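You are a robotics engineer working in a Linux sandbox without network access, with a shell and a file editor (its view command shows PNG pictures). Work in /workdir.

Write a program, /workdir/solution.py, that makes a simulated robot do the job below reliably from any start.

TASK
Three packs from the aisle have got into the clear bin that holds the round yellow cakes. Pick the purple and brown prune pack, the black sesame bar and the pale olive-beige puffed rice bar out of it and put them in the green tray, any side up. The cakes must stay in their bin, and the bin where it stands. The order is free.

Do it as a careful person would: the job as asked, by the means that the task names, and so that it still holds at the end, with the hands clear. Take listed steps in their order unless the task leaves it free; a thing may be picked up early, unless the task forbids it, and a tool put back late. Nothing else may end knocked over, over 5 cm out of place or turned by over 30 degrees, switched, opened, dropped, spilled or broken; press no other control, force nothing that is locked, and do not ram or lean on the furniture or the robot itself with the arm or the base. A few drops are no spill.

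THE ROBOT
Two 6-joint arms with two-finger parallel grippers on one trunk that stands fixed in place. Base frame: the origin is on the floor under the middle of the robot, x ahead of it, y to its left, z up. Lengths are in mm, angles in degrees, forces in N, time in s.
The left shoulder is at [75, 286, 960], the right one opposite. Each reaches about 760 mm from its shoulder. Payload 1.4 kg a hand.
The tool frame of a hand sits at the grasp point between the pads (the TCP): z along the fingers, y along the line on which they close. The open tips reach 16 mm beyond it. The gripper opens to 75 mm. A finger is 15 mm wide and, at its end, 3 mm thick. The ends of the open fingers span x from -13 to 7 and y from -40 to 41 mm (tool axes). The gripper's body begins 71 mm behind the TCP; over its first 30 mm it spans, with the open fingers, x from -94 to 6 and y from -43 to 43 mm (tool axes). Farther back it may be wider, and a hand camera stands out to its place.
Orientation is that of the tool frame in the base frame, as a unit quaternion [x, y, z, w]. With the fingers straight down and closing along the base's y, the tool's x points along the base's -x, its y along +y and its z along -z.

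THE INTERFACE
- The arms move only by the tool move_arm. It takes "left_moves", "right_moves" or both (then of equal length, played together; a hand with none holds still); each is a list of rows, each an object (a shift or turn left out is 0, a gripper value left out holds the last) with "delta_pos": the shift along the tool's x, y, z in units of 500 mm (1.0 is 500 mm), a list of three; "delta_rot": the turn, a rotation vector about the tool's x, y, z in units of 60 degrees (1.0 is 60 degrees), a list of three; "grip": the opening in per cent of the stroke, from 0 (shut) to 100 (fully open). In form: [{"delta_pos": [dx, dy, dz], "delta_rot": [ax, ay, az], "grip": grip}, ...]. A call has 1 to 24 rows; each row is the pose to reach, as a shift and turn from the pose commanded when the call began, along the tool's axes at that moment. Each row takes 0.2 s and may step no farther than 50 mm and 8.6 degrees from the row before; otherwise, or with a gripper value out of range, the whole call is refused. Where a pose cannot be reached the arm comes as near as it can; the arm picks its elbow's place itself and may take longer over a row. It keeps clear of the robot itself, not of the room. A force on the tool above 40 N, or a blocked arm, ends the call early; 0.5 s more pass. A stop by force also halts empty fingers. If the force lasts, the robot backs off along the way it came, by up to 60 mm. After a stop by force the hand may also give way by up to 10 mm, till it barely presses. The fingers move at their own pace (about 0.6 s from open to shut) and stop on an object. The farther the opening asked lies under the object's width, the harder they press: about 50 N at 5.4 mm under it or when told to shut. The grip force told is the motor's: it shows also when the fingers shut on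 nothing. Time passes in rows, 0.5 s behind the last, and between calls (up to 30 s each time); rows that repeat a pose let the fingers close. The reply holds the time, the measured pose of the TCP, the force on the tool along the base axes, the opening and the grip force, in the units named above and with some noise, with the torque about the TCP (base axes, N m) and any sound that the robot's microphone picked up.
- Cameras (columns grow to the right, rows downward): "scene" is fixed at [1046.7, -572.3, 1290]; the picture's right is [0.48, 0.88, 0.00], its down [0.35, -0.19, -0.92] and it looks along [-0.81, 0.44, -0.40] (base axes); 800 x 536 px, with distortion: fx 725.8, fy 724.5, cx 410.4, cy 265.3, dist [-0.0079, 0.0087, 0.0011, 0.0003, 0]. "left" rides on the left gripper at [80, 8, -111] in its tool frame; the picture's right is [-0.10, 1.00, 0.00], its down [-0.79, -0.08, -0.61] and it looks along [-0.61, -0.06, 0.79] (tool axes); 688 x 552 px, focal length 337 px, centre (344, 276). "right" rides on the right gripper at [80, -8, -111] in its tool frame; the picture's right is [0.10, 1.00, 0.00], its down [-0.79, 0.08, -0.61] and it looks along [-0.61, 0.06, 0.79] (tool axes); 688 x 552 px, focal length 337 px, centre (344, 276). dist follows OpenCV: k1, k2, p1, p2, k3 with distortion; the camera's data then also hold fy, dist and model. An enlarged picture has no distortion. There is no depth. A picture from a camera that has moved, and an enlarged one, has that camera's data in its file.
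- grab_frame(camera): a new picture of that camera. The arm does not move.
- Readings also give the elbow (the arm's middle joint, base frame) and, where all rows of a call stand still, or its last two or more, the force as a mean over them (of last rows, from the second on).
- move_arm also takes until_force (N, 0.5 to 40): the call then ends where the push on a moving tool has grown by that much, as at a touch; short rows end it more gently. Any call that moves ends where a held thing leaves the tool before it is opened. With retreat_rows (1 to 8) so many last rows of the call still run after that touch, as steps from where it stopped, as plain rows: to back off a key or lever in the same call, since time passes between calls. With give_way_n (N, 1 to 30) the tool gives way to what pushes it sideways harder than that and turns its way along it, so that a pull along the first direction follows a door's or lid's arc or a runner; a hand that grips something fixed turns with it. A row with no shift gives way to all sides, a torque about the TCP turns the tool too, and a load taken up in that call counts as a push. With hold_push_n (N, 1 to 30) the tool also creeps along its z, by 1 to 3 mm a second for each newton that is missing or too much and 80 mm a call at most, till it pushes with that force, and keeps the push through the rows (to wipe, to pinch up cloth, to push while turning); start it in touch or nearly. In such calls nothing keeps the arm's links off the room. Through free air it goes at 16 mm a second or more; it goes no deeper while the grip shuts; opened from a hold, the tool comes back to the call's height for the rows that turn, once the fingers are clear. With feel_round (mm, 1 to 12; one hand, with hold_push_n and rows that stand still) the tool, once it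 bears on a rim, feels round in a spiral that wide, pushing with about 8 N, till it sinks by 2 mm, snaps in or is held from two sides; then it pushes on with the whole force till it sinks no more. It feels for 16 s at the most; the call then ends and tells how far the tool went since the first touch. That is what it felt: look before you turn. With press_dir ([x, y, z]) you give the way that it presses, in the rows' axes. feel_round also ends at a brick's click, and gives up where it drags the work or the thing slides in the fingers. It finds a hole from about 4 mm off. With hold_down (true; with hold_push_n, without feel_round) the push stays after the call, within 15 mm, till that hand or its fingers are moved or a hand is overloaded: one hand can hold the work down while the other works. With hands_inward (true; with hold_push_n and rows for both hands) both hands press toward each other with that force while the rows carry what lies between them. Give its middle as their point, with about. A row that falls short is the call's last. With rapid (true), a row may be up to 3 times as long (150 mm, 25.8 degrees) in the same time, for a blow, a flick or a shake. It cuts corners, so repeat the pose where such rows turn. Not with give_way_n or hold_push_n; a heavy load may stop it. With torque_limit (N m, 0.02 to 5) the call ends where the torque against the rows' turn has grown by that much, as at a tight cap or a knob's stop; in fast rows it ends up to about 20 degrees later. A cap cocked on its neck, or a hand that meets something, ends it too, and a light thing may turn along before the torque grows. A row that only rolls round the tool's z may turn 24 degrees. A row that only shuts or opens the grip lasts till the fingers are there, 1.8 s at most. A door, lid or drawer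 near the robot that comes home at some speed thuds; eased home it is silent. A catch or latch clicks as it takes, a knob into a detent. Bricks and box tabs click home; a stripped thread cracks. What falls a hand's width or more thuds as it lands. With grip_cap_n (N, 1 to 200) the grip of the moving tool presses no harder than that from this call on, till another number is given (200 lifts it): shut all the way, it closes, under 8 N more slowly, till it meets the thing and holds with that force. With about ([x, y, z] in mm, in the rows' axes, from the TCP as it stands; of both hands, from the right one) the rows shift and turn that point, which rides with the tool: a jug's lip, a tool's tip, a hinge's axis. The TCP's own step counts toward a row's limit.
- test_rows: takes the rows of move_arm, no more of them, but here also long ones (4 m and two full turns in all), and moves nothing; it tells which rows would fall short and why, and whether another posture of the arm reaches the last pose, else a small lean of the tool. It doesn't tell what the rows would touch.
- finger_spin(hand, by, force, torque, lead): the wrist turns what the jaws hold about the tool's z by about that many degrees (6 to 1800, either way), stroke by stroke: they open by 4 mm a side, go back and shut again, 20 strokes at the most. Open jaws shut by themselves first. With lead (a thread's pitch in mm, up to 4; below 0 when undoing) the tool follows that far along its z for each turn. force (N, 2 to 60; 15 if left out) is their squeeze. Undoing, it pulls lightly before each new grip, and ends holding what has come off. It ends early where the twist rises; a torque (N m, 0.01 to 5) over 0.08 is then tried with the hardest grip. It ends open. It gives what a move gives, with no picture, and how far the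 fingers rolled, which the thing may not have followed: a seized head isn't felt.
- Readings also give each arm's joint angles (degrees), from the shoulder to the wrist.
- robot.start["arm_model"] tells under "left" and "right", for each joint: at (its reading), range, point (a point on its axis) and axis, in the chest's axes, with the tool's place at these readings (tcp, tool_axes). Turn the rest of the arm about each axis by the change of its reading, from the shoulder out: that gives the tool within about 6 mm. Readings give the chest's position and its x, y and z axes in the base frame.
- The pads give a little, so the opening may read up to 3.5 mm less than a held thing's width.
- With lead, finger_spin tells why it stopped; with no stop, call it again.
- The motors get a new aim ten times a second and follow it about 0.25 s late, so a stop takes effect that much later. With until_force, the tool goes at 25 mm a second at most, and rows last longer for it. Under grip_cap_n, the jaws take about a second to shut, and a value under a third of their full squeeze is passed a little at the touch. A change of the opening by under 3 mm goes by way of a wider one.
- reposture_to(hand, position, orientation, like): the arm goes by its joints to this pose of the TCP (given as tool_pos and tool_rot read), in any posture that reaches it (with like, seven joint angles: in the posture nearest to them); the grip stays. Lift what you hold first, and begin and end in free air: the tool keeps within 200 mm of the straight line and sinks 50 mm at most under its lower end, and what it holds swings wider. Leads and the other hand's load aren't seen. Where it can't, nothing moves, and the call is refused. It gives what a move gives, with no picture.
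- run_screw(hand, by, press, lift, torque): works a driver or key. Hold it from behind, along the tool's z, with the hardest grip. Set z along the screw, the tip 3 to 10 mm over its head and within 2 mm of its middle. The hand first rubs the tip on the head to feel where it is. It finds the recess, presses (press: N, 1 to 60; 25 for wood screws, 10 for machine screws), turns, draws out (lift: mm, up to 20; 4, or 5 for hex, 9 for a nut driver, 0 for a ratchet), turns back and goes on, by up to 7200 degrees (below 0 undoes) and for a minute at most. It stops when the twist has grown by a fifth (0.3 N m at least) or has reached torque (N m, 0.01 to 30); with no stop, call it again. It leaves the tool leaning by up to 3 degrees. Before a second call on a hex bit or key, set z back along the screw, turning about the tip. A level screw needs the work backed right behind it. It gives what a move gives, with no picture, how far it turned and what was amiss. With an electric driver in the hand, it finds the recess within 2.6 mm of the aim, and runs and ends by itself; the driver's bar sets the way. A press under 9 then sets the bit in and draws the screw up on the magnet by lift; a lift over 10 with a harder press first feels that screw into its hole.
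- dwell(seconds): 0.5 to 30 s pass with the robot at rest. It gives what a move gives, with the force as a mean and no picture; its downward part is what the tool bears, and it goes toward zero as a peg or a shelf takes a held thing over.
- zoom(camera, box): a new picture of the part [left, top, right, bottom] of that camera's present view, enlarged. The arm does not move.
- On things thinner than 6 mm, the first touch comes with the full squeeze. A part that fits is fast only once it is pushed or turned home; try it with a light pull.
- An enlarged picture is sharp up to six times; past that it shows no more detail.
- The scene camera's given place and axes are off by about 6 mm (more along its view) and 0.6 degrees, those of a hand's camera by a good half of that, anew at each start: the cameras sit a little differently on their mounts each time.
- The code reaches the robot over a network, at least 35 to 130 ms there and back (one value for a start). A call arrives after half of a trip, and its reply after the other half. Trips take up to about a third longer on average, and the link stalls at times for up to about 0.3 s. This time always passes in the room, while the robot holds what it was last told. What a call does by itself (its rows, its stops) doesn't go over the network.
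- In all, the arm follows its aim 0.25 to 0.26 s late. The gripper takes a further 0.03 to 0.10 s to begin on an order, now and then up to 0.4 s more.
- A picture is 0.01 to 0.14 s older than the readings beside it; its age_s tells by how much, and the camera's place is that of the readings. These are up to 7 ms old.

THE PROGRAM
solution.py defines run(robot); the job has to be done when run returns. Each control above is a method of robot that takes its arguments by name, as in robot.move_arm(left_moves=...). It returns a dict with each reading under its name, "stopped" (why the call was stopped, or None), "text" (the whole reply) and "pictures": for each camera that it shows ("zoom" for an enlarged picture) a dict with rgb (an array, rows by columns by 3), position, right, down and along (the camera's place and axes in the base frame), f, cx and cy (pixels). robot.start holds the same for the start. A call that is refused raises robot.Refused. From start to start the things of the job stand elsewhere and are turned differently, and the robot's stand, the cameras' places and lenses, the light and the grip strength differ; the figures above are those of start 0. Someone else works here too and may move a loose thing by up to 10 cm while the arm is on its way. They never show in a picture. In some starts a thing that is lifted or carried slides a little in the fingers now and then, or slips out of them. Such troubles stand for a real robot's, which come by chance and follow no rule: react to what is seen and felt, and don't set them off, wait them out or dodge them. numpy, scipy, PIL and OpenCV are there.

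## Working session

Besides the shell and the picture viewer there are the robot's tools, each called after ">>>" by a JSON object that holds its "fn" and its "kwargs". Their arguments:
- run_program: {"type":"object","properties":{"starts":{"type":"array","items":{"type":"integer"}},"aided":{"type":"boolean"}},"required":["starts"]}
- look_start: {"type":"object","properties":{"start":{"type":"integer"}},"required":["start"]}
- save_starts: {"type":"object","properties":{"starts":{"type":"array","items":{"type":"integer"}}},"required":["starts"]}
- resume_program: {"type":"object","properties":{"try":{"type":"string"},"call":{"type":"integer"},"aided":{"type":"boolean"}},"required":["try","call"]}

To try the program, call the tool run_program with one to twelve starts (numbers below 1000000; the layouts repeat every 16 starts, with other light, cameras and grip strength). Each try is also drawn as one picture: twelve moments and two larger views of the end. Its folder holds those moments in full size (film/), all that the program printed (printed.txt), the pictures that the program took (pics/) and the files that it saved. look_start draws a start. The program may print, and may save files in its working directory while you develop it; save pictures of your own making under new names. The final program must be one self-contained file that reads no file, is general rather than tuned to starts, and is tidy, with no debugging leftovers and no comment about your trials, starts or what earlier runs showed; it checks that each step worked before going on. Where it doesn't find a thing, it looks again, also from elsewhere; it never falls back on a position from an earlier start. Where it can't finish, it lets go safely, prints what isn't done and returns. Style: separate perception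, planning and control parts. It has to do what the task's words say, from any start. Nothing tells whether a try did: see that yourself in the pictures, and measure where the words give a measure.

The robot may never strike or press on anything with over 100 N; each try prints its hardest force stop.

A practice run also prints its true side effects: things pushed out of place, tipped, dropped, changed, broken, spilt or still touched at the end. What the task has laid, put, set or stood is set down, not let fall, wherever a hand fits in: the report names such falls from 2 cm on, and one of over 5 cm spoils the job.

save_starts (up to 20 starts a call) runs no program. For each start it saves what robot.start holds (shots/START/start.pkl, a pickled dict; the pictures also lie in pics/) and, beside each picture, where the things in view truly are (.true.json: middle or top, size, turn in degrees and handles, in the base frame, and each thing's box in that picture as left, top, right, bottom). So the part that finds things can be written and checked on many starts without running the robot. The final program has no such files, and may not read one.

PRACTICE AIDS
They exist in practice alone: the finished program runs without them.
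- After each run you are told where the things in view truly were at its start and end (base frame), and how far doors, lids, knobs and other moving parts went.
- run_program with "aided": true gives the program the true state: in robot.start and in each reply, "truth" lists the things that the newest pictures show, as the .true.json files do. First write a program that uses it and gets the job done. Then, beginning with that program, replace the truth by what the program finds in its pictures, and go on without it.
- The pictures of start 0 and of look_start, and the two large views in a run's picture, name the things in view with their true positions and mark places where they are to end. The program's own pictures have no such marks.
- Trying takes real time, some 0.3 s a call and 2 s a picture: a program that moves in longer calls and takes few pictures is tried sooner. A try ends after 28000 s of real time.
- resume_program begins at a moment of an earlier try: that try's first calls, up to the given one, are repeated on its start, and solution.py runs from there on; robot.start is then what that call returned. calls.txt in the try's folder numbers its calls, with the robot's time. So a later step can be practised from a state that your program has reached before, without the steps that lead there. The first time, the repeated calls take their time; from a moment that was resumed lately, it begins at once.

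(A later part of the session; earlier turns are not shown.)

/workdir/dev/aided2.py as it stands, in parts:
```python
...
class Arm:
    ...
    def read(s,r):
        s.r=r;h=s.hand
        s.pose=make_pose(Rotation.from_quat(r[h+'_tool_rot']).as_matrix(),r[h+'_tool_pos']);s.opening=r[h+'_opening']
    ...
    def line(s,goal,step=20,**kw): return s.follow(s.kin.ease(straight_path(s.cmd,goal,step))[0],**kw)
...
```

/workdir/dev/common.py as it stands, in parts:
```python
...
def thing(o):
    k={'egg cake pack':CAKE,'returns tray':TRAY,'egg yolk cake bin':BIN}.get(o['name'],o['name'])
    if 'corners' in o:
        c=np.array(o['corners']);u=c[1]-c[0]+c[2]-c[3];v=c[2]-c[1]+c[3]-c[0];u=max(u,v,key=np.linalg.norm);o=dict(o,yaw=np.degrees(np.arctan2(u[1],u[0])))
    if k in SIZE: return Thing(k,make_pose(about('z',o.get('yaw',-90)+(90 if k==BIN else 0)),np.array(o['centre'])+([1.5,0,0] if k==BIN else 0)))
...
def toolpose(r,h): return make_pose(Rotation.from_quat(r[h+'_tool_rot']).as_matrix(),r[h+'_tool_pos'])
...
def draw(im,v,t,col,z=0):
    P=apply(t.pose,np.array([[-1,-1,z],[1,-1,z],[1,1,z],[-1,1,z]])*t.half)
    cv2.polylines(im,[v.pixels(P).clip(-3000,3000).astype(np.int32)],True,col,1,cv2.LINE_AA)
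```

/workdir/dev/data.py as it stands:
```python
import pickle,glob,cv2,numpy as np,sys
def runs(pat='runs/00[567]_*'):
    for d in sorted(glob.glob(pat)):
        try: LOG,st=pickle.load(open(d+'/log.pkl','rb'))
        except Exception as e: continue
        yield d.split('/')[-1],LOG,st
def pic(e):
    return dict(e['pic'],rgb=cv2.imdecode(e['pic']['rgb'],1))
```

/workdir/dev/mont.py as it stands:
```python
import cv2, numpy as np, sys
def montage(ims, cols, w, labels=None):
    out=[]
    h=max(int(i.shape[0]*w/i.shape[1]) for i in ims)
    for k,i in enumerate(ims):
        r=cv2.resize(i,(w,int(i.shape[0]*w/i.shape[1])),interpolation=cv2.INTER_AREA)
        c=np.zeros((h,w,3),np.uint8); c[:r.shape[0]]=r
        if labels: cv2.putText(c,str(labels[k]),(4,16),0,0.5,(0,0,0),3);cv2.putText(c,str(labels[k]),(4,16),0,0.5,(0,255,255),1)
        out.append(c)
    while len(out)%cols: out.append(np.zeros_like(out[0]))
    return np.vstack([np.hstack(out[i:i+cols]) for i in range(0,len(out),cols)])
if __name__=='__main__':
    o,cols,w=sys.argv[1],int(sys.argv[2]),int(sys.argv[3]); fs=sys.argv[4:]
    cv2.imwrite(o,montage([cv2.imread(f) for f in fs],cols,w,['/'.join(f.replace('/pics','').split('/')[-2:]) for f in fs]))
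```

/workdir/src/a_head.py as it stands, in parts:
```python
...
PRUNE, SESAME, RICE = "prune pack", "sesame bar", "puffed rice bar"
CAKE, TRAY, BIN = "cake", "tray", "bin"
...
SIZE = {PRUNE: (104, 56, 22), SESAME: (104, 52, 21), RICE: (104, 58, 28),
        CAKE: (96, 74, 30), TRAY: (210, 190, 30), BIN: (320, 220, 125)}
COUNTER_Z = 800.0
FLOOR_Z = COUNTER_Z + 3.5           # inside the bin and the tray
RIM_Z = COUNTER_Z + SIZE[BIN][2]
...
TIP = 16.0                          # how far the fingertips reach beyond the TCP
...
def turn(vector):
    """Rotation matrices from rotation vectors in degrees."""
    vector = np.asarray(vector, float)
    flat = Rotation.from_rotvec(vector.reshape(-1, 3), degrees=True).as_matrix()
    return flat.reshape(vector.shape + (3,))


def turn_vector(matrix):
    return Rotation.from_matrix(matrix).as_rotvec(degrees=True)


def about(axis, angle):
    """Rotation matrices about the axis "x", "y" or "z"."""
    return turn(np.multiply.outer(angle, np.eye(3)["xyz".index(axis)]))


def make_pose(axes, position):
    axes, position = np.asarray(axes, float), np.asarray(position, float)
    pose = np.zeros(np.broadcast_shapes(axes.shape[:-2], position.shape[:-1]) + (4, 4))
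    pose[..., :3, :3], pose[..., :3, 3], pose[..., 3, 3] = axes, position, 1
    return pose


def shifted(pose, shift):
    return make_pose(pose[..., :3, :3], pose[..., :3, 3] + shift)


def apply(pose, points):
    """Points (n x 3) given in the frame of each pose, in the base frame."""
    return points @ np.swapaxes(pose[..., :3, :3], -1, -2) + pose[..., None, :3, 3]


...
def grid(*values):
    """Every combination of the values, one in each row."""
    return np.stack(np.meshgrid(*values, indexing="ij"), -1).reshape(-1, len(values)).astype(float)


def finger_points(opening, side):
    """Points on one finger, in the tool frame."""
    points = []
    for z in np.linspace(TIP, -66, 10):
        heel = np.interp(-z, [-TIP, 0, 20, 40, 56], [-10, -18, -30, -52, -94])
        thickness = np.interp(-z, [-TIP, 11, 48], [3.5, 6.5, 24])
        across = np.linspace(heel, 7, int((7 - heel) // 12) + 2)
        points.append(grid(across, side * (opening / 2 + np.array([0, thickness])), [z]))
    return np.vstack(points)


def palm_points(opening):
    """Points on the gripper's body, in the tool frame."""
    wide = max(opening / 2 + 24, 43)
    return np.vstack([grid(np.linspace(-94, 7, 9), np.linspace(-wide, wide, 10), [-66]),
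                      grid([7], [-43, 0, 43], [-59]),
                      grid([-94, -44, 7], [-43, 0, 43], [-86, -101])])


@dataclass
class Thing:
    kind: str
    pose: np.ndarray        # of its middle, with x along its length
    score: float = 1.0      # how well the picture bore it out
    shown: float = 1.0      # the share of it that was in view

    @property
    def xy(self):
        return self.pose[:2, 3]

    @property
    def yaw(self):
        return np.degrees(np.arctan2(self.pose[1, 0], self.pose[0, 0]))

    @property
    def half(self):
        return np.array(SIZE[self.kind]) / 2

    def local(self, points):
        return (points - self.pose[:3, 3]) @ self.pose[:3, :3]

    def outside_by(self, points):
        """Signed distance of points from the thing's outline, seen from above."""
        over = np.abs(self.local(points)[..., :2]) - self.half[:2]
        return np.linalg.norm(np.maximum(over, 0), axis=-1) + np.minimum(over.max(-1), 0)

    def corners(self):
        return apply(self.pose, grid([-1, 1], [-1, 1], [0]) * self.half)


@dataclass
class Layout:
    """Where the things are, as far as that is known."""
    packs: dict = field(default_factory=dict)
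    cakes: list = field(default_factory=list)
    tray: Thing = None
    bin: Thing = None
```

View /workdir/pics/m.jpg

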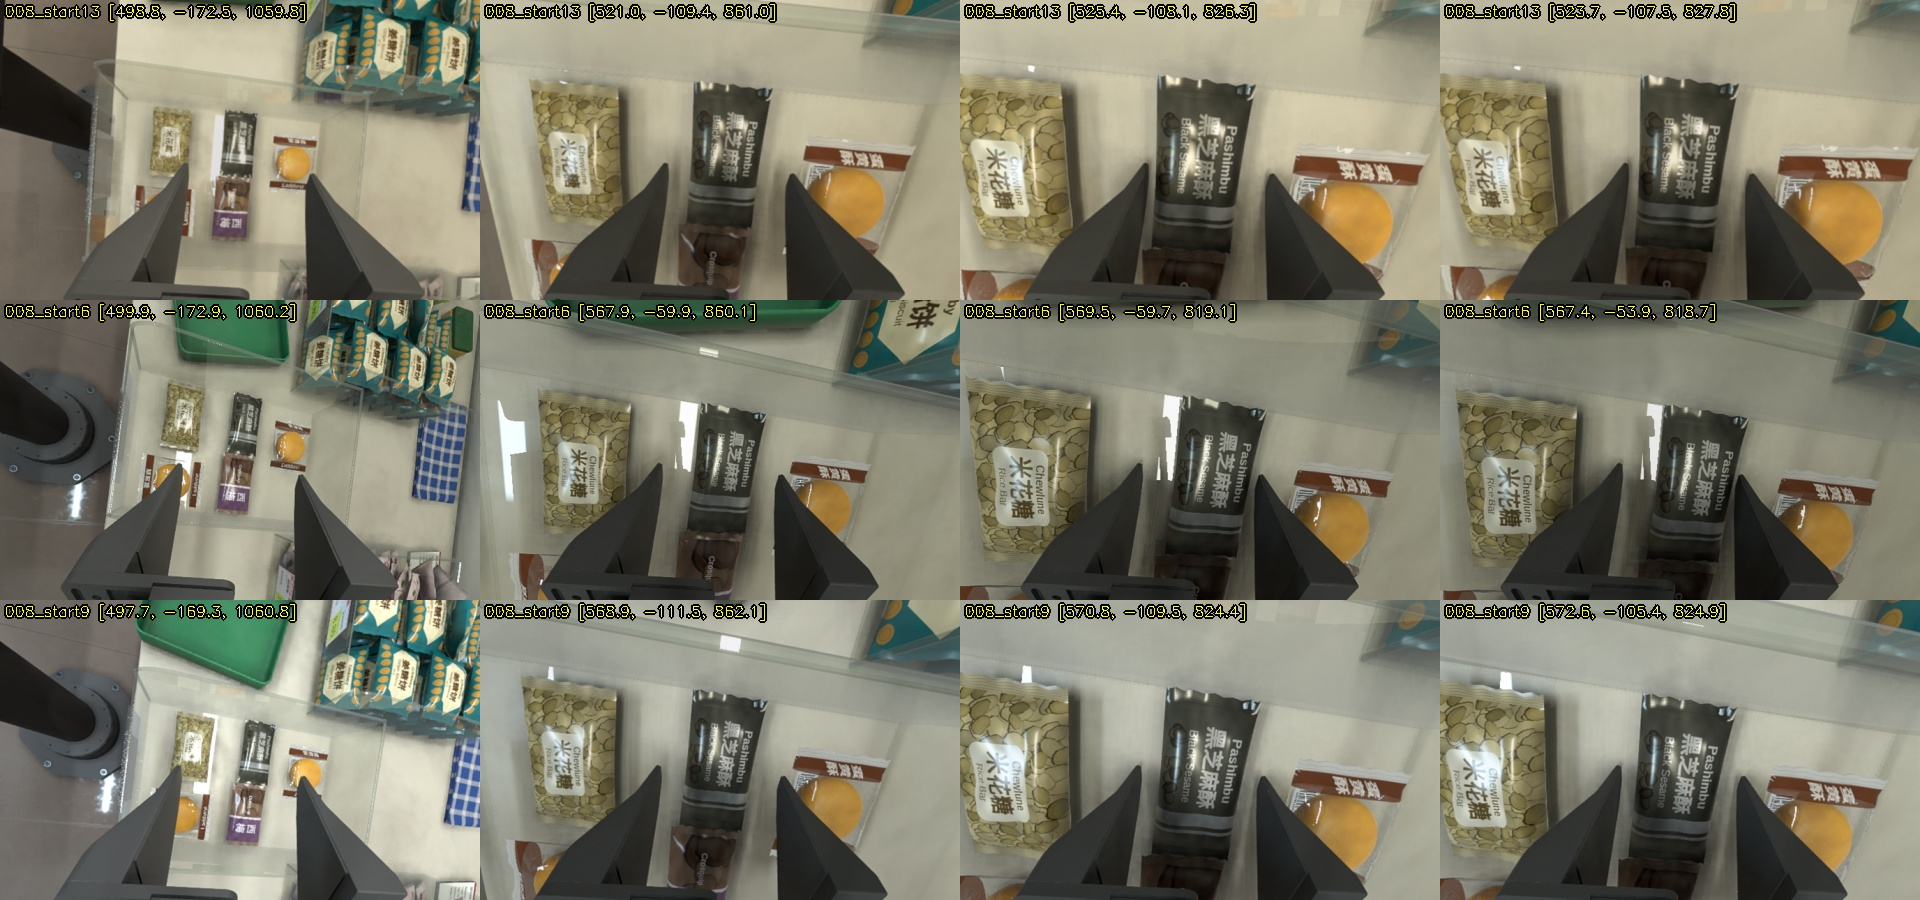

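```bash
cd /workdir && python3 - <<'E'
s=open('src/a_head.py').read()
i=s.index('@dataclass\nclass Thing:')
s=s[:i]+'''@dataclass
class Thing:
    kind: str
    pose: np.ndarray        # of its middle, with x along its length
    score: float = 1.0      # how well the picture bore it out
    shown: float = 1.0      # the share of it that was in view

    @property
    def xy(self):
        return self.pose[:2, 3]

    @property
    def half(self):
        return np.array(SIZE[self.kind]) / 2

    def local(self, points):
        return (points - self.pose[:3, 3]) @ self.pose[:3, :3]

    def outside_by(self, points):
        """Signed distance of points from the thing's outline, seen from above."""
        return box_distance(np.abs(self.local(points)[..., :2]) - self.half[:2])

    def holds(self, other):
        return self.outside_by(other.pose[:3, 3]) < 0

    def corners(self):
        return apply(self.pose, grid([-1, 1], [-1, 1], [0]) * self.half)


@dataclass
class Layout:
    """Where the things are, as far as that is known."""
    packs: dict = field(default_factory=dict)           # those that lie somewhere, by kind
    holders: dict = field(default_factory=dict)         # the bin and the tray, by kind
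    cakes: list = field(default_factory=list)
    goods: np.ndarray = field(default_factory=lambda: np.zeros((0, 2)))     # places of other wares

    def loose(self, but=None):
        return self.cakes + [pack for kind, pack in self.packs.items() if kind != but]


'''
s=s.replace('''def finger_points(''','''def flat_poses(xy, height, yaw):
    """Level poses at every one of the places, turned by every one of the angles."""
    positions = np.c_[np.reshape(xy, (-1, 2)), np.full(np.size(xy) // 2, height)]
    return make_pose(about("z", np.ravel(yaw)), positions[:, None]).reshape(-1, 4, 4)


def yaw_of(pose):
    return np.degrees(np.arctan2(pose[..., 1, 0], pose[..., 0, 0]))


def box_distance(over):
    """Signed distance from a box, given how far a point lies beyond each pair of its faces."""
    return np.linalg.norm(np.maximum(over, 0), axis=-1) + np.minimum(over.max(-1), 0)


def finger_points(''')
open('src/a_head.py','w').write(s)
E
cat > src/b_see.py <<'E'
# ======================================================================================
# Perception
# ======================================================================================

PALE, GREY, BLACK, PURPLE, BROWN, RUST, ORANGE, OLIVE, GREEN, OTHER, HIDDEN = range(11)

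# Ranges of hue, saturation and brightness, all reckoned against the colour of the counter.
PALETTE = {GREY: ((-180, 180), (0, 0.17), (0, 9)),
           PALE: ((-180, 180), (0, 0.17), (0.72, 9)),
           BLACK: ((-180, 180), (0, 0.22), (0, 0.53)),
           PURPLE: ((30, 85), (0.15, 9), (0, 1.05)),
           BROWN: ((-58, 20), (0.11, 0.46), (0, 0.9)),
           RUST: ((-48, -10), (0.46, 9), (0, 9)),
           ORANGE: ((-78, -48), (0.42, 9), (0.62, 9)),
           OLIVE: ((-122, -68), (0.12, 0.5), (0.3, 1.02)),
           GREEN: ((-170, -135), (0.2, 9), (0, 1.0))}
KEY_COLOURS = {RICE: [OLIVE], SESAME: [BLACK], PRUNE: [PURPLE, BROWN], CAKE: [ORANGE]}


def grown(mask, size):
    return cv2.dilate(np.uint8(mask), cv2.getStructuringElement(cv2.MORPH_ELLIPSE, (size, size))) > 0


class View:
    """A picture from a hand camera, with every pixel named by its colour."""

    def __init__(self, picture, camera, screens):
        """The screens are clouds of points around whatever hides a part of the picture."""
        self.camera = camera
        self.focus, self.centre = picture["f"], np.array([picture["cx"], picture["cy"]])
        self.rgb = cv2.GaussianBlur(np.float32(picture["rgb"]), (0, 0), 1.2) + 4
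        hidden = np.zeros(self.rgb.shape[:2], np.uint8)
        for points in screens:
            cv2.fillConvexPoly(hidden, cv2.convexHull(self.pixels(points).astype(np.int32)), 1)
        hidden = grown(hidden, 15)
        hidden[[0, -1]] = hidden[:, [0, -1]] = True
        self.unscreened = self.name_colours(hidden)
        self.colours = np.where(hidden, HIDDEN, self.unscreened)

    def name_colours(self, hidden):
        """The grey gripper tells the colour cast, and the counter the brightness."""
        height, width = hidden.shape
        gripper = self.rgb[-height // 7:, width * 2 // 5:width * 3 // 5].mean((0, 1))
        balanced = self.rgb / np.float32(gripper / gripper[1] * [1.03, 1, 0.93])
        shown = balanced[~hidden][::7]
        neutral = shown[shown.max(1) < 1.13 * shown.min(1)].max(1)
        red, green, blue = cv2.split(balanced)
        chroma = np.log(red / green) + 1j * np.log(blue / green)
        brightness = np.maximum.reduce([red, green, blue]) / max(np.percentile(np.r_[neutral, 0], 80), 130)
        measures = np.angle(chroma, deg=True), np.abs(chroma), brightness
        colours = np.full(hidden.shape, OTHER, np.uint8)
        for colour, ranges in PALETTE.items():
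            fits = [(low <= measure) & (measure <= high) for measure, (low, high) in zip(measures, ranges)]
            colours[np.all(fits, 0)] = colour
        return colours

    def pixels(self, points):
        seen = (points - self.camera[:3, 3]) @ self.camera[:3, :3]
        return self.centre + self.focus * seen[..., :2] / np.maximum(seen[..., 2:], 1)

    def rays(self, pixels):
        return np.c_[(pixels - self.centre) / self.focus, np.ones(len(pixels))] @ self.camera[:3, :3].T

    def places(self, pixels, height):
        """Where the rays of the pixels come down to a height."""
        rays = self.rays(pixels)
        return self.camera[:3, 3] + rays * (height - self.camera[2, 3]) / np.minimum(rays[:, 2:], -0.01)

    def slant(self, points):
        """How far from straight down the points are seen."""
        away = points - self.camera[:3, 3]
        return np.degrees(np.arctan2(np.linalg.norm(away[..., :2], axis=-1), -away[..., 2]))

    @staticmethod
    def sample(image, pixels):
        column, row = np.moveaxis(np.rint(pixels).astype(int), -1, 0)
        return image[row.clip(0, image.shape[0] - 1), column.clip(0, image.shape[1] - 1)]

    def colours_at(self, points):
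        return self.sample(self.colours, self.pixels(points))

    def places_of(self, colours, height, spacing):
        """A lattice of the places at a height that lie on or beside a patch of the colours."""
        patch = cv2.blur(np.float32(np.isin(self.colours, colours)), (7, 7))[::3, ::3] > 0.6
        places = self.places(np.argwhere(patch)[:, ::-1] * 3, height)
        cells = np.unique(np.rint(places[self.slant(places) < 58, :2] / spacing), axis=0)
        return np.unique((cells[:, None] + grid([-1, 0, 1], [-1, 0, 1])).reshape(-1, 2), axis=0) * spacing

    def edges(self, blur):
        """Faint and strong edges alike, as complex numbers that hold twice their direction."""
        light, shown = np.log(self.rgb.mean(-1)), self.colours != HIDDEN
        slope = (cv2.Sobel(light, -1, 1, 0) + 1j * cv2.Sobel(light, -1, 0, 1)) / 8
        edges = -slope ** 2 / (np.abs(slope) ** 2 + 0.006 ** 2) * shown
        real, imaginary = (cv2.GaussianBlur(part, (0, 0), blur) for part in (edges.real, edges.imag))
        return (real + 1j * imaginary) * shown


class HandCamera:
    """Turns pictures into views, and learns from the fingertips how it sits on its mount."""

    def __init__(self, picture, tool):
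        self.mount = np.linalg.inv(tool) @ self.given_pose(picture)
        self.offsets = []

    @staticmethod
    def given_pose(picture):
        axes = Rotation.from_matrix(np.transpose([picture["right"], picture["down"], picture["along"]]))
        return make_pose(axes.as_matrix(), picture["position"])

    def tool_reading(self, picture):
        return self.given_pose(picture) @ np.linalg.inv(self.mount)

    def view(self, picture, tool, opening, load=None):
        """The load is a cloud of points around what the hand holds, in the tool frame."""
        screens = [finger_points(opening, -1), finger_points(opening, 1), palm_points(opening)]
        screens += [] if load is None else [load]
        view = View(picture, tool @ self.seat(), [apply(tool, points) for points in screens])
        if load is None and opening > 60:
            self.sight_fingertips(view, tool, opening)
            view.camera = tool @ self.seat()
        return view

    def seat(self):
        return shifted(self.mount, np.median(self.offsets, axis=0) if self.offsets else 0)

    def sight_fingertips(self, view, tool, opening):
        tips = grid([6], [-opening / 2 - 1.6, opening / 2 + 1.6], [TIP])
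        pixels = [self.apex(view, *pixel) for pixel in np.rint(view.pixels(apply(tool, tips))).astype(int)]
        if None in pixels:
            return
        rays = view.rays(np.array(pixels)) @ tool[:3, :3]
        across = np.vstack([np.cross(np.eye(3), ray) for ray in rays])
        wanted = np.cross(rays, tips - self.mount[:3, 3]).ravel()
        offset = np.linalg.lstsq(across, wanted, rcond=None)[0]
        if np.linalg.norm(across @ offset - wanted) < 1 and np.linalg.norm(offset) < 15:
            self.offsets.append(offset)

    @staticmethod
    def apex(view, column, row, reach=26):
        """The pixel at the point of the finger near this one, if the point stands out clearly."""
        dark = view.unscreened[row - reach:row + 2 * reach, column - reach:column + reach] == BLACK
        _, patches = cv2.connectedComponents(np.uint8(dark))
        finger = dark & (patches == np.bincount(patches[-1][dark[-1]], minlength=1).argmax())
        widths = finger.sum(1)
        top = np.argmax(widths >= 2)
        if not (0 < top < 2 * reach and 4 <= widths[top + 3] <= 11 and 10 <= widths[top + 14] <= 20):
            return None
        return column - reach + np.flatnonzero(finger[top + 2]).mean(), row - reach + top - 0.5


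def refine(rate, poses, spread, rounds, keep, brood):
    """The best pose and its rating, bred from the given poses by ever smaller random changes.

    The spread gives the first changes: three shifts and three turns, along a pose's own axes.
    """
    chance, ratings = np.random.default_rng(0), rate(poses)
    for shrink in np.geomspace(1, 0.1, rounds):
        best = np.argsort(-ratings)[:keep]
        changes = chance.normal(size=(brood, 6)) * spread * shrink
        young = poses[np.resize(best, brood)] @ make_pose(turn(changes[:, 3:]), changes[:, :3])
        poses, ratings = np.concatenate([poses[best], young]), np.r_[ratings[best], rate(young)]
    return poses[ratings.argmax()], ratings.max()


class Stencil:
    """Points on and around a pack, each with what every colour there says for or against it."""

    def __init__(self, kind, spacing):
        half = np.array(SIZE[kind][:2]) / 2
        steps = (np.arange(spacing / 2, size + 12, spacing) for size in half)
        self.points = grid(*(np.r_[-step, step] for step in steps), [0])
        x, y = self.points[:, :2].T
        self.body = (np.abs(x) < half[0]) & (np.abs(y) < half[1])
        self.votes = np.zeros((len(x), HIDDEN + 1))
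        self.votes[self.body, :HIDDEN] = -0.6
        for zone, votes in self.zones(kind, x, y):
            for colour, vote in votes.items():
                self.votes[zone, colour] = vote
        central = 1.2 - 0.15 * (x / half[0]) ** 2 - 0.45 * (y / half[1]) ** 2
        self.votes *= np.where(self.body, central, 1)[:, None] / self.body.sum()

        side, along, out = grid([-1, 1], np.linspace(-40, 40, 7), half[1] + [8, 16]).T
        self.flanks = np.c_[along, side * out, 0 * side]
        self.ground = np.zeros(HIDDEN + 1)
        self.ground[[PALE, GREEN, OLIVE, PURPLE, ORANGE, BROWN, GREY]] = 1, 1, 0.5, 0.5, 0.5, 0.15, 0.15
        self.ground[KEY_COLOURS[kind]] = 0

    def zones(self, kind, x, y):
        body, around = self.body, ~self.body
        if kind == RICE:
            label = (np.abs(x) < 27) & (np.abs(y) < 17)
            return [(body, {OLIVE: 1, GREY: -0.3}), (label, {PALE: 0.5, GREY: 0.5, OTHER: 0.3}),
                    (around, {OLIVE: -0.7})]
        if kind == SESAME:
            lettering = (np.abs(x) < 42) & (np.abs(y) < 20)
            return [(body, {BLACK: 1, GREY: 0}), (lettering, {GREY: 0.7, PALE: 0.3, OTHER: 0}),
                    (around, {BLACK: -1, OTHER: -0.5})]
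        if kind == PRUNE:
            return [(body, {PURPLE: 0.5, BROWN: 0.7, RUST: 0, GREY: -0.1, BLACK: -0.2, OTHER: -0.2}),
                    (body & (x > 12), {PURPLE: 1.6, BROWN: 0.2}),
                    (around, {PURPLE: -1, BROWN: -0.5, OTHER: -0.5})]
        return [(body, dict.fromkeys((PALE, GREY, BROWN, RUST, OTHER), 0)),
                (np.hypot(x, y) < 29, {ORANGE: 1.8, PALE: -0.5, GREY: -0.5, OTHER: -0.5}),
                (body & (np.abs(x) > 30), {RUST: 1.2, BROWN: 0.8}), (around, {ORANGE: -1, OTHER: -0.5})]

    def rate(self, view, poses):
        colours = view.colours_at(apply(poses, self.points))
        return self.votes[np.arange(len(self.points)), colours].sum(-1)

    def lies_free(self, view, poses):
        """From 0 to 1: how surely counter or tray shows on both sides, not the floor or a heap."""
        ground = self.ground[view.colours_at(apply(poses, self.flanks))]
        return np.minimum(ground.reshape(ground.shape[:-1] + (2, -1)).mean(-1).min(-1) / 0.3, 1)

    def shown(self, view, poses):
        return (view.colours_at(apply(poses, self.points[self.body])) != HIDDEN).mean(-1)


def find_packs(view, kind, last=None):
    """Whatever looks like a lying pack of that kind, the best first; last is where it lay before."""
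    rough, fine = Stencil(kind, 10), Stencil(kind, 2.5)
    height = FLOOR_Z + SIZE[kind][2] / 2
    poses = flat_poses(view.places_of(KEY_COLOURS[kind], height, 12), height,
                       np.arange(0, 360 if kind == PRUNE else 180, 20))
    seeds = [] if last is None else [flat_poses(last.xy, height, yaw_of(last.pose))]
    ratings = rough.rate(view, poses) + 0.5 * rough.lies_free(view, poses) if len(poses) else []
    while len(poses) and ratings.max() > 0.4 and len(seeds) < (8 if kind == CAKE else 4):
        near = np.linalg.norm(poses[:, :2, 3] - poses[ratings.argmax(), :2, 3], axis=1) < 45
        seeds.append(poses[near][np.argsort(-ratings[near])[:20]])
        poses, ratings = poses[~near], ratings[~near]

    found = []
    for seed in seeds:
        pose, rating = refine(lambda trials: fine.rate(view, trials), seed, (5, 5, 0, 0, 0, 8), 7, 4, 32)
        shown = fine.shown(view, pose)
        expected = kind == CAKE or last is not None and np.linalg.norm(pose[:2, 3] - last.xy) < 30
        trust = 1 if expected else 0.2 + 0.8 * fine.lies_free(view, pose)
        found.append(Thing(kind, pose, trust * rating / max(shown, 0.6), shown))
    return sorted(found, key=lambda thing: -thing.score * thing.shown ** 0.5)


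def unlikeliness(poses, kind, last):
    """Squared deviations of poses of the bin or the tray from standing level where it last stood."""
    tilt = np.degrees(np.linalg.norm(poses[:, 2, :2], axis=1))
    total = (tilt / 3.5) ** 2 + ((poses[:, 2, 3] - COUNTER_Z - SIZE[kind][2] / 2) / 12) ** 2
    if last is not None:
        twist = (yaw_of(poses) - yaw_of(last.pose) + 180) % 360 - 180
        change = (np.linalg.norm(poses[:, :2, 3] - last.xy, axis=1) / 20) ** 2 + (twist / 6) ** 2
        total += 3 * np.log1p(change / 3)
    return total


def tray_outline(view):
    """Rays along the outside of the tray's green, and which of them graze its true edge."""
    green = view.colours == GREEN
    solid = ~grown(~green, 17)
    _, patches = cv2.connectedComponents(np.uint8(grown(~grown(~green, 5), 5)))
    sizes = np.bincount(patches[solid], minlength=1)
    if sizes.max() < 300:
        return None
    green = np.isin(patches, np.flatnonzero(sizes > sizes.max() / 30))
    hull = cv2.fillConvexPoly(np.uint8(green), cv2.convexHull(cv2.findNonZero(np.uint8(green))), 1)
    outline = np.argwhere(green & grown(~green, 3) & grown(hull == 0, 7))[:, ::-1]
    outline = outline[np.random.default_rng(0).permutation(len(outline))[:200]]
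    return view.rays(outline), ~view.sample(grown(view.colours == HIDDEN, 9), outline)


def tray_misfit(eye, rays, poses):
    """How far each ray passes outside a tray at each pose."""
    rays, eye = rays @ poses[:, :3, :3], (eye - poses[:, None, :3, 3]) @ poses[:, :3, :3]
    half, misfits = np.array(SIZE[TRAY]) / 2, []
    for height, inset in ((half[2], 0), (-half[2], TRAY_TAPER)):
        places = eye[..., :2] + rays[..., :2] * (height - eye[..., 2:]) / np.minimum(rays[..., 2:], -0.01)
        misfits.append(box_distance(np.abs(places) - half[:2] + inset + TRAY_CORNER) - TRAY_CORNER)
    return np.minimum(*misfits)


def find_tray(view, layout):
    """The tray as it appears from the view's camera pose, with its tilt and height, or None."""
    outline, last = tray_outline(view), layout.holders.get(TRAY)
    if outline is None or outline[1].sum() < 40:
        return None
    rays, true_edge = outline

    def misfits(poses, count=None):
        misfit = tray_misfit(view.camera[:3, 3], rays[:count], poses)
        return np.where(true_edge[:count], np.abs(misfit), np.maximum(misfit, 0))

    def rate(poses, scale=1.5, count=None):
        inside = view.colours_at(apply(poses, grid([-85, 0, 85], [-75, 0, 75], [0])))
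        return (-40 * np.log1p((misfits(poses, count) / scale) ** 2).mean(-1)
                - 2 * (inside == PALE).sum(-1) - unlikeliness(poses, TRAY, last))

    height = COUNTER_Z + SIZE[TRAY][2] / 2
    poses = flat_poses(view.places_of([GREEN], height, 16), height, np.arange(0, 180, 9))
    if not len(poses):
        return None
    best = poses[rate(poses, 8, 50).argmax()]
    seeds = flat_poses(best[:2, 3], height, yaw_of(best) + np.arange(0, 360, 90))
    if last is not None:
        seeds = [last.pose, *seeds[seeds[:, :3, 0] @ last.pose[:3, 0] > -0.1]]
    pose, _ = max((refine(rate, seed[None], (7, 7, 7, 2.5, 2.5, 3), 14, 8, 80) for seed in seeds[:3]),
                  key=lambda result: result[1])
    rim = grid(np.linspace(-1, 1, 9), np.linspace(-1, 1, 9), [1])
    rim = apply(pose, rim[np.abs(rim[:, :2]).max(1) == 1] * SIZE[TRAY] / 2)
    return Thing(TRAY, pose, (misfits(pose[None])[0, true_edge] < 2.5).mean(),
                 (view.colours_at(rim) != HIDDEN).mean())


def bin_edges(spacing):
    """Pairs of points along the edges of the bin, whose front wall is the lower one."""
    x, y, top = np.array(SIZE[BIN]) / 2 - [2, 2, 0]
    bottom, front = FLOOR_Z - COUNTER_Z - top, BIN_FRONT - top
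    lines = [((-x, -y, front), (-x, y, front)), ((x, -y, top), (x, y, top))]
    for side in (-1, 1):
        lines += [((side * x, -y, bottom), (side * x, y, bottom)),
                  ((-x, side * y, bottom), (x, side * y, bottom)),
                  ((35 - x, side * y, top), (x, side * y, top)),
                  ((-x, side * y, bottom), (-x, side * y, front)),
                  ((x, side * y, bottom), (x, side * y, top))]
    chains = [np.linspace(a, b, int(np.linalg.norm(np.subtract(a, b)) / spacing) + 1) for a, b in lines]
    return np.vstack([chain[:-1] for chain in chains]), np.vstack([chain[1:] for chain in chains])


def find_bin(view, layout):
    """The bin around the cakes as it appears from the view's camera pose, or None."""
    last, height = layout.holders.get(BIN), COUNTER_Z + SIZE[BIN][2] / 2
    cakes = [cake for cake in find_packs(view, CAKE) if cake.score > 0.45]
    if not cakes and last is None:
        return None
    contents = np.array([cake.pose[:3, 3] for cake in cakes]).reshape(-1, 3)

    def agreement(poses, edges, spacing):
        first, second = (view.pixels(apply(poses, points)) for points in bin_edges(spacing))
        run = (second - first) @ [1, 1j] + 1e-9
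        return (view.sample(edges, (first + second) / 2) * np.conj(run) / run).real.mean(-1)

    def rate(poses, edges, spacing):
        local = (contents - poses[:, None, :3, 3]) @ poses[:, :3, :3]
        left_out = (np.abs(local[..., :2]) > np.array(SIZE[BIN][:2]) / 2 - 28).any(-1).sum(-1)
        return agreement(poses, edges, spacing) - 0.05 * left_out - 0.0015 * unlikeliness(poses, BIN, last)

    soft, sharp = view.edges(5), view.edges(1.8)
    if last is None:
        steps = np.arange(-130, 131, 13)
        poses = flat_poses(contents[:, :2].mean(0) + grid(steps, steps[4:-4]), height, np.arange(-90, 91, 5))
    else:
        steps = np.arange(-40, 41, 8)
        poses = flat_poses(last.xy + grid(steps, steps), height, yaw_of(last.pose) + np.arange(-9, 10, 3))
    pose, _ = refine(lambda trials: rate(trials, soft, 25), poses, (8, 8, 10, 4, 4, 2), 7, 60, 700)
    pose, _ = refine(lambda trials: rate(trials, sharp, 8), pose[None], (4, 4, 5, 2, 2, 1.2), 9, 12, 150)
    shown = (view.colours_at(apply(pose, bin_edges(8)[0])) != HIDDEN).mean()
    return Thing(BIN, pose, agreement(pose, sharp, 8) / max(shown, 0.1), shown)


E
python3 - <<'E'
s=open('/workdir/src/a_head.py').read()
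s=s.replace("COUNTER_Z = 800.0\n","TRAY_TAPER, TRAY_CORNER = 2.0, 10.0\nBIN_FRONT = 88.0                    # height of the bin's front wall\nCOUNTER_Z = 800.0\n")
open('/workdir/src/a_head.py','w').write(s)
s=open('/workdir/dev/common.py').read()
s+='''
def cams(d):
    st=pickle.load(open(f"/workdir/shots/{int(d.split('start')[1])%16}/start.pkl",'rb'))
    return {h:HandCamera(st['pictures'][h],toolpose(st,h)) for h in('left','right')}
def camview(cs,e):
    c=cs[e['cam']];p=pic(e);o=e['read'][e['cam']+'_opening']
    load=apply(make_pose(about('y',-20),[0,0,0]),grid([-58,58],[-34,34],[-12,16])) if e['tag'][3:] in('lifted','carried','low') else None
    return c.view(p,c.tool_reading(p),o,load)
def drawbin(im,v,t,col):
    for a,b in zip(*(v.pixels(apply(t.pose,x)).clip(-3000,3000).astype(int) for x in bin_edges(20))): cv2.line(im,tuple(a),tuple((a+b)//2),col,1,cv2.LINE_AA)
'''
open('/workdir/dev/common.py','w').write(s)
E
cat > dev/evalh.py <<'E'
exec(open('dev/common.py').read())
from multiprocessing import Pool
MO=pickle.load(open('dev/mount.pkl','rb'))
def work(path):
    d,LOG,st=next(runs(path));cs=cams(d);out=[]
    for i,e in enumerate(LOG):
        if e['cam']=='scene':continue
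        v=camview(cs,e);tr={t.kind:t for t in map(thing,st['truth']+e['truth']) if t}
        for k,f,tags in((BIN,find_bin,('over','over3','160')),(TRAY,find_tray,('carried','low','lend','up'))):
            if e['tag'] in tags or e['tag'][3:] in tags:
                if k not in tr: continue
                L=Layout(holders={} if e['tag'] in('over','over3','lend') else {k:tr[k]});t0=time.time();t=f(v,L)
                im=pic(e)['rgb'][...,::-1].copy()
                if t: drawbin(im,v,t,(0,0,255)) if k==BIN else draw(im,v,t,(0,0,255),1)
                out.append(dict(d=d,i=i,tag=e['tag'],k=k,t=t and (t.pose,t.score,t.shown),true=tr[k].pose,dt=time.time()-t0,tool=toolpose(e['read'],e['cam']),im=cv2.imencode('.jpg',im)[1]))
    print(d,len(cs['right'].offsets),np.median(cs['right'].offsets,0),np.std(cs['right'].offsets,0),MO.get(d),len(cs['left'].offsets))
    return out
if __name__=='__main__':
    with Pool(2) as P: R=sum(P.map(work,sorted(glob.glob(sys.argv[1])),1),[])
    pickle.dump(R,open('/tmp/R.pkl','wb'))
E
export OMP_NUM_THREADS=1 OPENBLAS_NUM_THREADS=1; time python3 dev/evalh.py 'runs/00[5678]_*'
cat > dev/evalh2.py <<'E'
exec(open('dev/common.py').read())
R=pickle.load(open('/tmp/R.pkl','rb'))
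for k in sys.argv[1:]:
  print(k,'time',np.mean([r['dt'] for r in R if r['k']==k]))
  for d in sorted({r['d'] for r in R}):
    s=d[2:3]+'_'+d[9:];seen=set()
    for r in R:
        if r['d']!=d or r['k']!=k or r['tag'] in seen or r['tag'][:3] in (('ses','pru') if k==TRAY else ()):continue
        seen.add(r['tag'])
        if not r['t']: s+=f" | {r['tag']} None";continue
        D=r['true']@np.linalg.inv(r['t'][0])
        if D[0,0]<0: D=r['true']@make_pose(about('z',180),[0,0,0])@np.linalg.inv(r['t'][0])
        f=lambda x:','.join(f'{a:.0f}' for a in x+0.0)
        s+=f" | {r['tag'][:5]} {r['t'][1]:.2f}/{r['t'][2]:.1f} {f((D@r['tool']-r['tool'])[:3,3])} r{f(turn_vector(D[:3,:3]))}"
    print(s)
E
python3 dev/evalh2.py bin tray
```

```text
005_start1 5 [-1.58 -2.    3.25] [0.12 0.09 0.43] [-0.47 -1.92  2.79] 2
006_start4 3 [-0.62  2.25  3.42] [0.24 0.11 0.02] [0.39 2.17 3.15] 1
007_start10 5 [ 0.11 -1.83 -0.85] [0.17 0.13 0.4 ] [ 1.44 -1.93 -1.39] 1
007_start12 0 nan nan [-5.92  4.71  3.83] 1
007_start5 5 [0.87 0.46 1.87] [0.13 0.05 0.11] [2.2  0.41 1.32] 2
007_start8 10 [2.01 2.7  0.51] [0.32 0.08 0.46] [2.82 2.68 0.48] 1
008_start13 2 [-0.74 -5.65  4.8 ] [0.21 0.03 0.28] None 1
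008_start6 7 [ 4.86  0.07 -0.59] [0.09 0.11 0.17] None 0
006_start2 5 [5.04 1.12 1.94] [0.31 0.16 0.35] [6.03 1.15 1.58] 1
006_start3 3 [  5.19  -4.22 -10.13] [0.41 0.03 0.87] [  5.92  -4.39 -10.57] 1
006_start6 6 [ 4.92  0.04 -0.48] [0.24 0.03 0.27] [ 5.81  0.09 -1.06] 0
007_start11 9 [ 2.01  1.54 -1.06] [0.23 0.08 0.45] [ 3.    1.37 -1.4 ] 1
007_start13 3 [-0.74 -5.84  4.55] [0.23 0.13 0.01] [ 0.67 -5.7   4.04] 2
007_start7 9 [-0.54  0.72 -1.91] [0.14 0.09 0.34] [ 0.52  0.72 -2.01] 0
007_start9 5 [ 4.34 -0.16  3.17] [0.22 0.05 0.43] [ 5.05 -0.14  3.31] 1
008_start9 4 [ 4.08 -0.14  3.51] [0.33 0.04 0.55] None 0
bin time 0.2438376871022311
5_1 | over 0.39/0.7 7,36,26 r-11,10,-3 | puf16 0.53/0.6 -7,-7,-4 r2,1,0 | ses16 0.65/0.6 14,-3,-8 r0,6,1 | pru16 0.52/0.6 2,-3,-6 r-4,4,1
6_2 | over 0.45/0.7 -8,4,1 r-0,-1,-2 | puf16 0.53/0.6 -8,2,-2 r-0,-2,-2 | ses16 0.59/0.6 3,-6,2 r3,1,-2 | pru16 0.44/0.8 -31,-5,16 r8,-3,0
6_3 | over 0.46/0.7 -6,3,2 r-1,1,-3 | puf16 0.52/0.6 -10,-4,-2 r0,0,-3 | ses16 0.62/0.7 13,-10,-1 r2,5,-2
6_4 | over 0.44/0.7 -6,6,3 r-2,0,3 | puf16 0.56/0.6 -1,5,0 r2,1,3 | ses16 0.60/0.7 2,-3,1 r3,0,3 | pru16 0.49/0.7 -38,5,13 r-0,-4,4
6_6 | over 0.43/0.8 -12,15,3 r-0,-5,3 | puf16 0.54/0.5 -18,10,-8 r2,-4,2 | ses16 0.58/0.7 -12,-0,13 r3,-6,3 | pru16 0.48/0.7 2,11,9 r2,-2,3
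7_10 | over 0.43/0.7 -8,-4,-3 r-2,2,-5 | puf16 0.50/0.6 9,-5,3 r-1,7,-4 | ses16 0.56/0.7 4,-8,-9 r2,6,-3 | pru16 0.58/0.6 -0,-9,-6 r0,3,-3
7_11 | over 0.52/0.7 60,30,-9 r6,10,-87 | puf16 0.54/0.6 2,-8,-4 r2,5,3 | ses16 0.60/0.7 4,-4,-7 r0,4,4 | pru16 0.48/0.7 -31,-13,12 r5,1,4
7_12 | over 0.40/0.7 2,5,-4 r-3,2,0 | puf16 0.53/0.5 10,-1,-12 r-2,5,1 | ses16 0.56/0.6 4,-9,-15 r0,3,0 | pru16 0.51/0.6 -24,5,1 r-4,0,1
7_13 | over 0.46/0.7 169,-25,24 r-11,4,89 | puf16 0.44/0.6 -19,-4,10 r-0,3,-0 | ses16 0.63/0.7 2,-4,-8 r0,3,-0 | pru16 0.48/0.7 -40,3,14 r-5,-4,1
7_5 | over 0.43/0.7 -8,-0,-4 r-1,1,-3 | puf16 0.49/0.7 -29,-1,-1 r0,-1,-3 | ses16 0.63/0.6 15,-5,-7 r1,5,-2 | pru16 0.64/0.7 -36,-9,11 r3,-4,-2
7_7 | over 0.46/0.7 -7,9,0 r-2,-3,2 | puf16 0.51/0.6 9,-6,10 r2,0,3 | ses16 0.56/0.6 3,-3,4 r1,-1,2 | pru16 0.50/0.7 13,3,1 r-0,3,2
7_8 | over 0.42/0.7 -1,7,-0 r-0,0,1 | puf16 0.57/0.6 -9,6,4 r2,-4,1 | ses16 0.57/0.6 -0,-1,8 r3,-1,1 | pru16 0.53/0.6 18,2,-4 r5,4,1
7_9 | over 0.42/0.7 -5,6,-4 r-5,-0,3 | puf16 0.54/0.6 -1,2,-2 r-0,0,3 | ses16 0.54/0.7 -27,-7,12 r1,-3,2 | pru16 0.41/0.7 -26,-11,21 r8,-2,3
8_13 | over3 0.49/0.7 -159,50,58 r-10,15,-4 | ses16 0.59/0.7 3,-6,-8 r0,3,-0
8_6 | over3 0.48/0.9 -120,19,95 r-2,13,1 | ses16 0.55/0.7 -9,-3,18 r2,-7,3
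8_9 | over3 0.55/0.6 4,-4,4 r-1,-0,4 | ses16 0.52/0.7 -21,-8,12 r0,-1,2
tray time 0.20292351110194756
5_1 | pufca 0.98/0.4 -1,-18,-11 r-2,-2,1 | puflo 0.98/0.6 8,-13,-11 r-3,1,1 | pufup 1.00/0.8 8,-15,-9 r-4,1,1 | lend 1.00/0.9 -1,8,2 r-1,1,0
6_2 | pufca 1.00/0.6 1,-2,3 r1,2,-2 | puflo 1.00/0.6 -4,-1,1 r1,0,-2 | pufup 1.00/0.9 -4,-4,-0 r2,0,-1 | lend 1.00/0.8 -2,7,2 r1,-1,0
6_3 | pufca 1.00/0.5 4,-17,-12 r1,3,-1 | puflo 1.00/0.6 3,-15,-12 r0,3,-2 | pufup 0.99/0.8 5,-13,-12 r-1,3,-1
6_4 | pufca 1.00/0.3 -10,-4,-4 r1,-2,2 | puflo 1.00/0.5 1,-4,2 r0,1,2 | pufup 1.00/0.7 1,-1,2 r0,1,3 | lend 0.99/0.9 -0,4,5 r-1,1,1
6_6 | pufca 1.00/0.6 -11,15,13 r3,-2,3 | puflo 1.00/0.2 -10,22,16 r1,0,3 | pufup 0.99/0.8 -12,19,14 r2,-2,2 | lend 0.99/0.9 7,3,0 r2,-1,-2
7_10 | pufca 0.97/0.3 1,-29,-8 r2,2,-3 | puflo 1.00/0.4 9,-18,-8 r-1,3,-2 | pufup 0.98/0.8 0,-16,-13 r-1,1,-3 | lend 0.99/0.8 -0,6,4 r2,1,-0
7_11 | pufcarried None | puflo 1.00/0.4 -9,-20,-14 r-4,-3,2 | pufup 1.00/0.7 11,-17,-10 r-6,2,4 | lend 0.98/0.9 -1,0,6 r-0,0,3
7_12 | pufca 0.88/0.5 -6,-6,-10 r-8,-1,-1 | puflo 1.00/0.5 9,-11,-16 r-3,1,-0 | pufup 1.00/0.7 6,-4,-17 r-4,0,0 | lend 0.98/0.9 3,1,7 r3,0,-3
7_13 | pufca 1.00/0.5 16,-22,-10 r-1,3,0 | puflo 1.00/0.5 8,-20,-12 r-0,2,-0 | pufup 1.00/0.8 12,-14,-11 r-4,2,0 | lend 1.00/0.9 1,2,4 r-2,-1,-3
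7_5 | pufca 1.00/0.4 -4,-3,-1 r-1,1,-3 | puflo 0.99/0.4 6,-6,-8 r-2,2,-4 | pufup 0.99/0.6 0,-5,-14 r-2,0,-3 | lend 0.99/0.8 -3,7,2 r-0,1,3
7_7 | pufca 0.98/0.5 -3,2,-3 r-0,-1,1 | puflo 1.00/0.4 -2,6,8 r0,1,1 | pufup 1.00/0.8 -3,4,6 r-0,-1,2 | lend 0.99/0.8 3,-12,4 r-4,-2,4
7_8 | pufca 1.00/0.6 -7,5,0 r1,-1,2 | puflo 1.00/0.6 -4,7,-0 r1,-0,2 | pufup 1.00/0.9 -2,7,-0 r1,0,2 | lend 0.99/0.8 -2,10,1 r-0,2,3
7_9 | pufca 1.00/0.5 2,4,-0 r-4,-0,2 | puflo 0.98/0.6 -1,5,-1 r-4,-1,2 | pufup 1.00/0.8 0,3,1 r-3,-1,2 | lend 1.00/0.8 -3,7,2 r-0,2,1
8_13
8_6
8_9
numpy/_core/fromnumeric.py:3860: RuntimeWarning: Mean of empty slice.
  return _methods._mean(a, axis=axis, dtype=dtype,
numpy/_core/_methods.py:144: RuntimeWarning: invalid value encountered in scalar divide
  ret = ret.dtype.type(ret / rcount)
numpy/_core/_methods.py:222: RuntimeWarning: Degrees of freedom <= 0 for slice
  ret = _var(a, axis=axis, dtype=dtype, out=out, ddof=ddof,
numpy/_core/_methods.py:180: RuntimeWarning: invalid value encountered in divide
  arrmean = um.true_divide(arrmean, div, out=arrmean,
numpy/_core/_methods.py:214: RuntimeWarning: invalid value encountered in scalar divide
  ret = ret.dtype.type(ret / rcount)

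real	0m33.949s
user	1m3.528s
sys	0m1.751s
```

```bash
cd /workdir && cat > /tmp/t.py <<'E'
exec(open('dev/common.py').read())
R=pickle.load(open('/tmp/R.pkl','rb'))
ims=[];lab=[]
for d,t in (('007_start12','ses160'),('007_start12','pru160'),('008_start9','over3'),('006_start2','puf160')):
    r=[r for r in R if r['d']==d and r['tag']==t][0];im=cv2.imdecode(r['im'],1)[:450];ims.append(cv2.resize(im,None,fx=1.4,fy=1.4,interpolation=cv2.INTER_CUBIC));lab.append(d+t)
cv2.imwrite('pics/m.jpg',montage(ims,2,963,lab),[1,92])
E
python3 /tmp/t.py
```

```text
(no output)
```

View /workdir/pics/m.jpg

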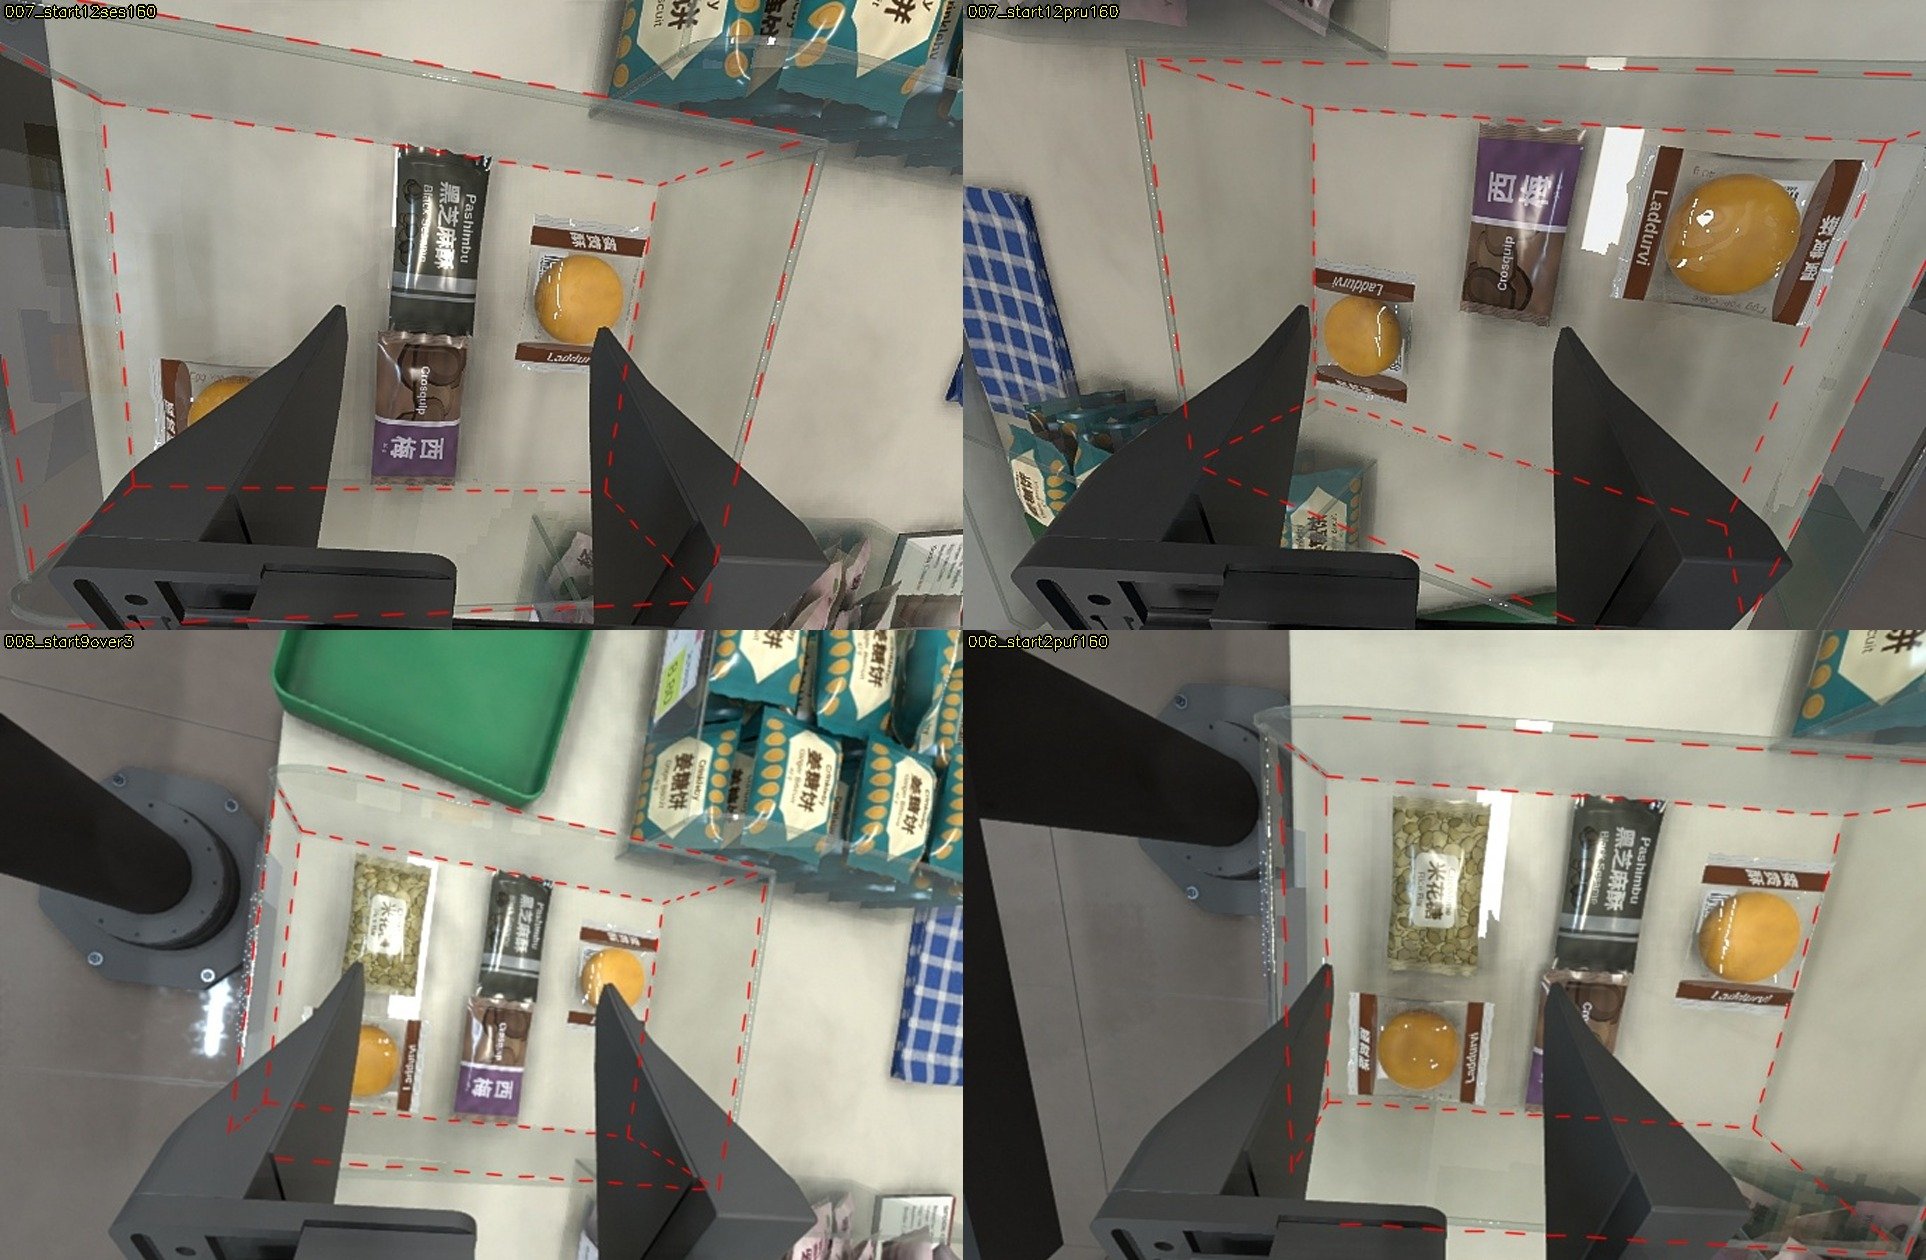

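```bash
cd /workdir && cat > /tmp/t.py <<'E'
exec(open('dev/common.py').read())
ims=[];lab=[]
for pat,tag in (('runs/007_start12','ses160'),('runs/007_start10','pru160'),('runs/008_start6','over3'),('runs/007_start10','puf160')):
    d,LOG,st=next(runs(pat));e=[e for e in LOG if e['tag']==tag][0];g=cv2.GaussianBlur(pic(e)['rgb'][:450].astype(np.float32),(0,0),.8)
    w=np.percentile(g.reshape(-1,3),85,axis=0);im=np.clip((g/w-.68)/.42*255,0,255).astype(np.uint8)[...,::-1]
    ims.append(cv2.resize(im,None,fx=1.4,fy=1.4,interpolation=cv2.INTER_CUBIC));lab.append(d+tag)
cv2.imwrite('pics/m.jpg',montage(ims,2,963,lab),[1,92])
E
python3 /tmp/t.py
```

```text
(no output)
```

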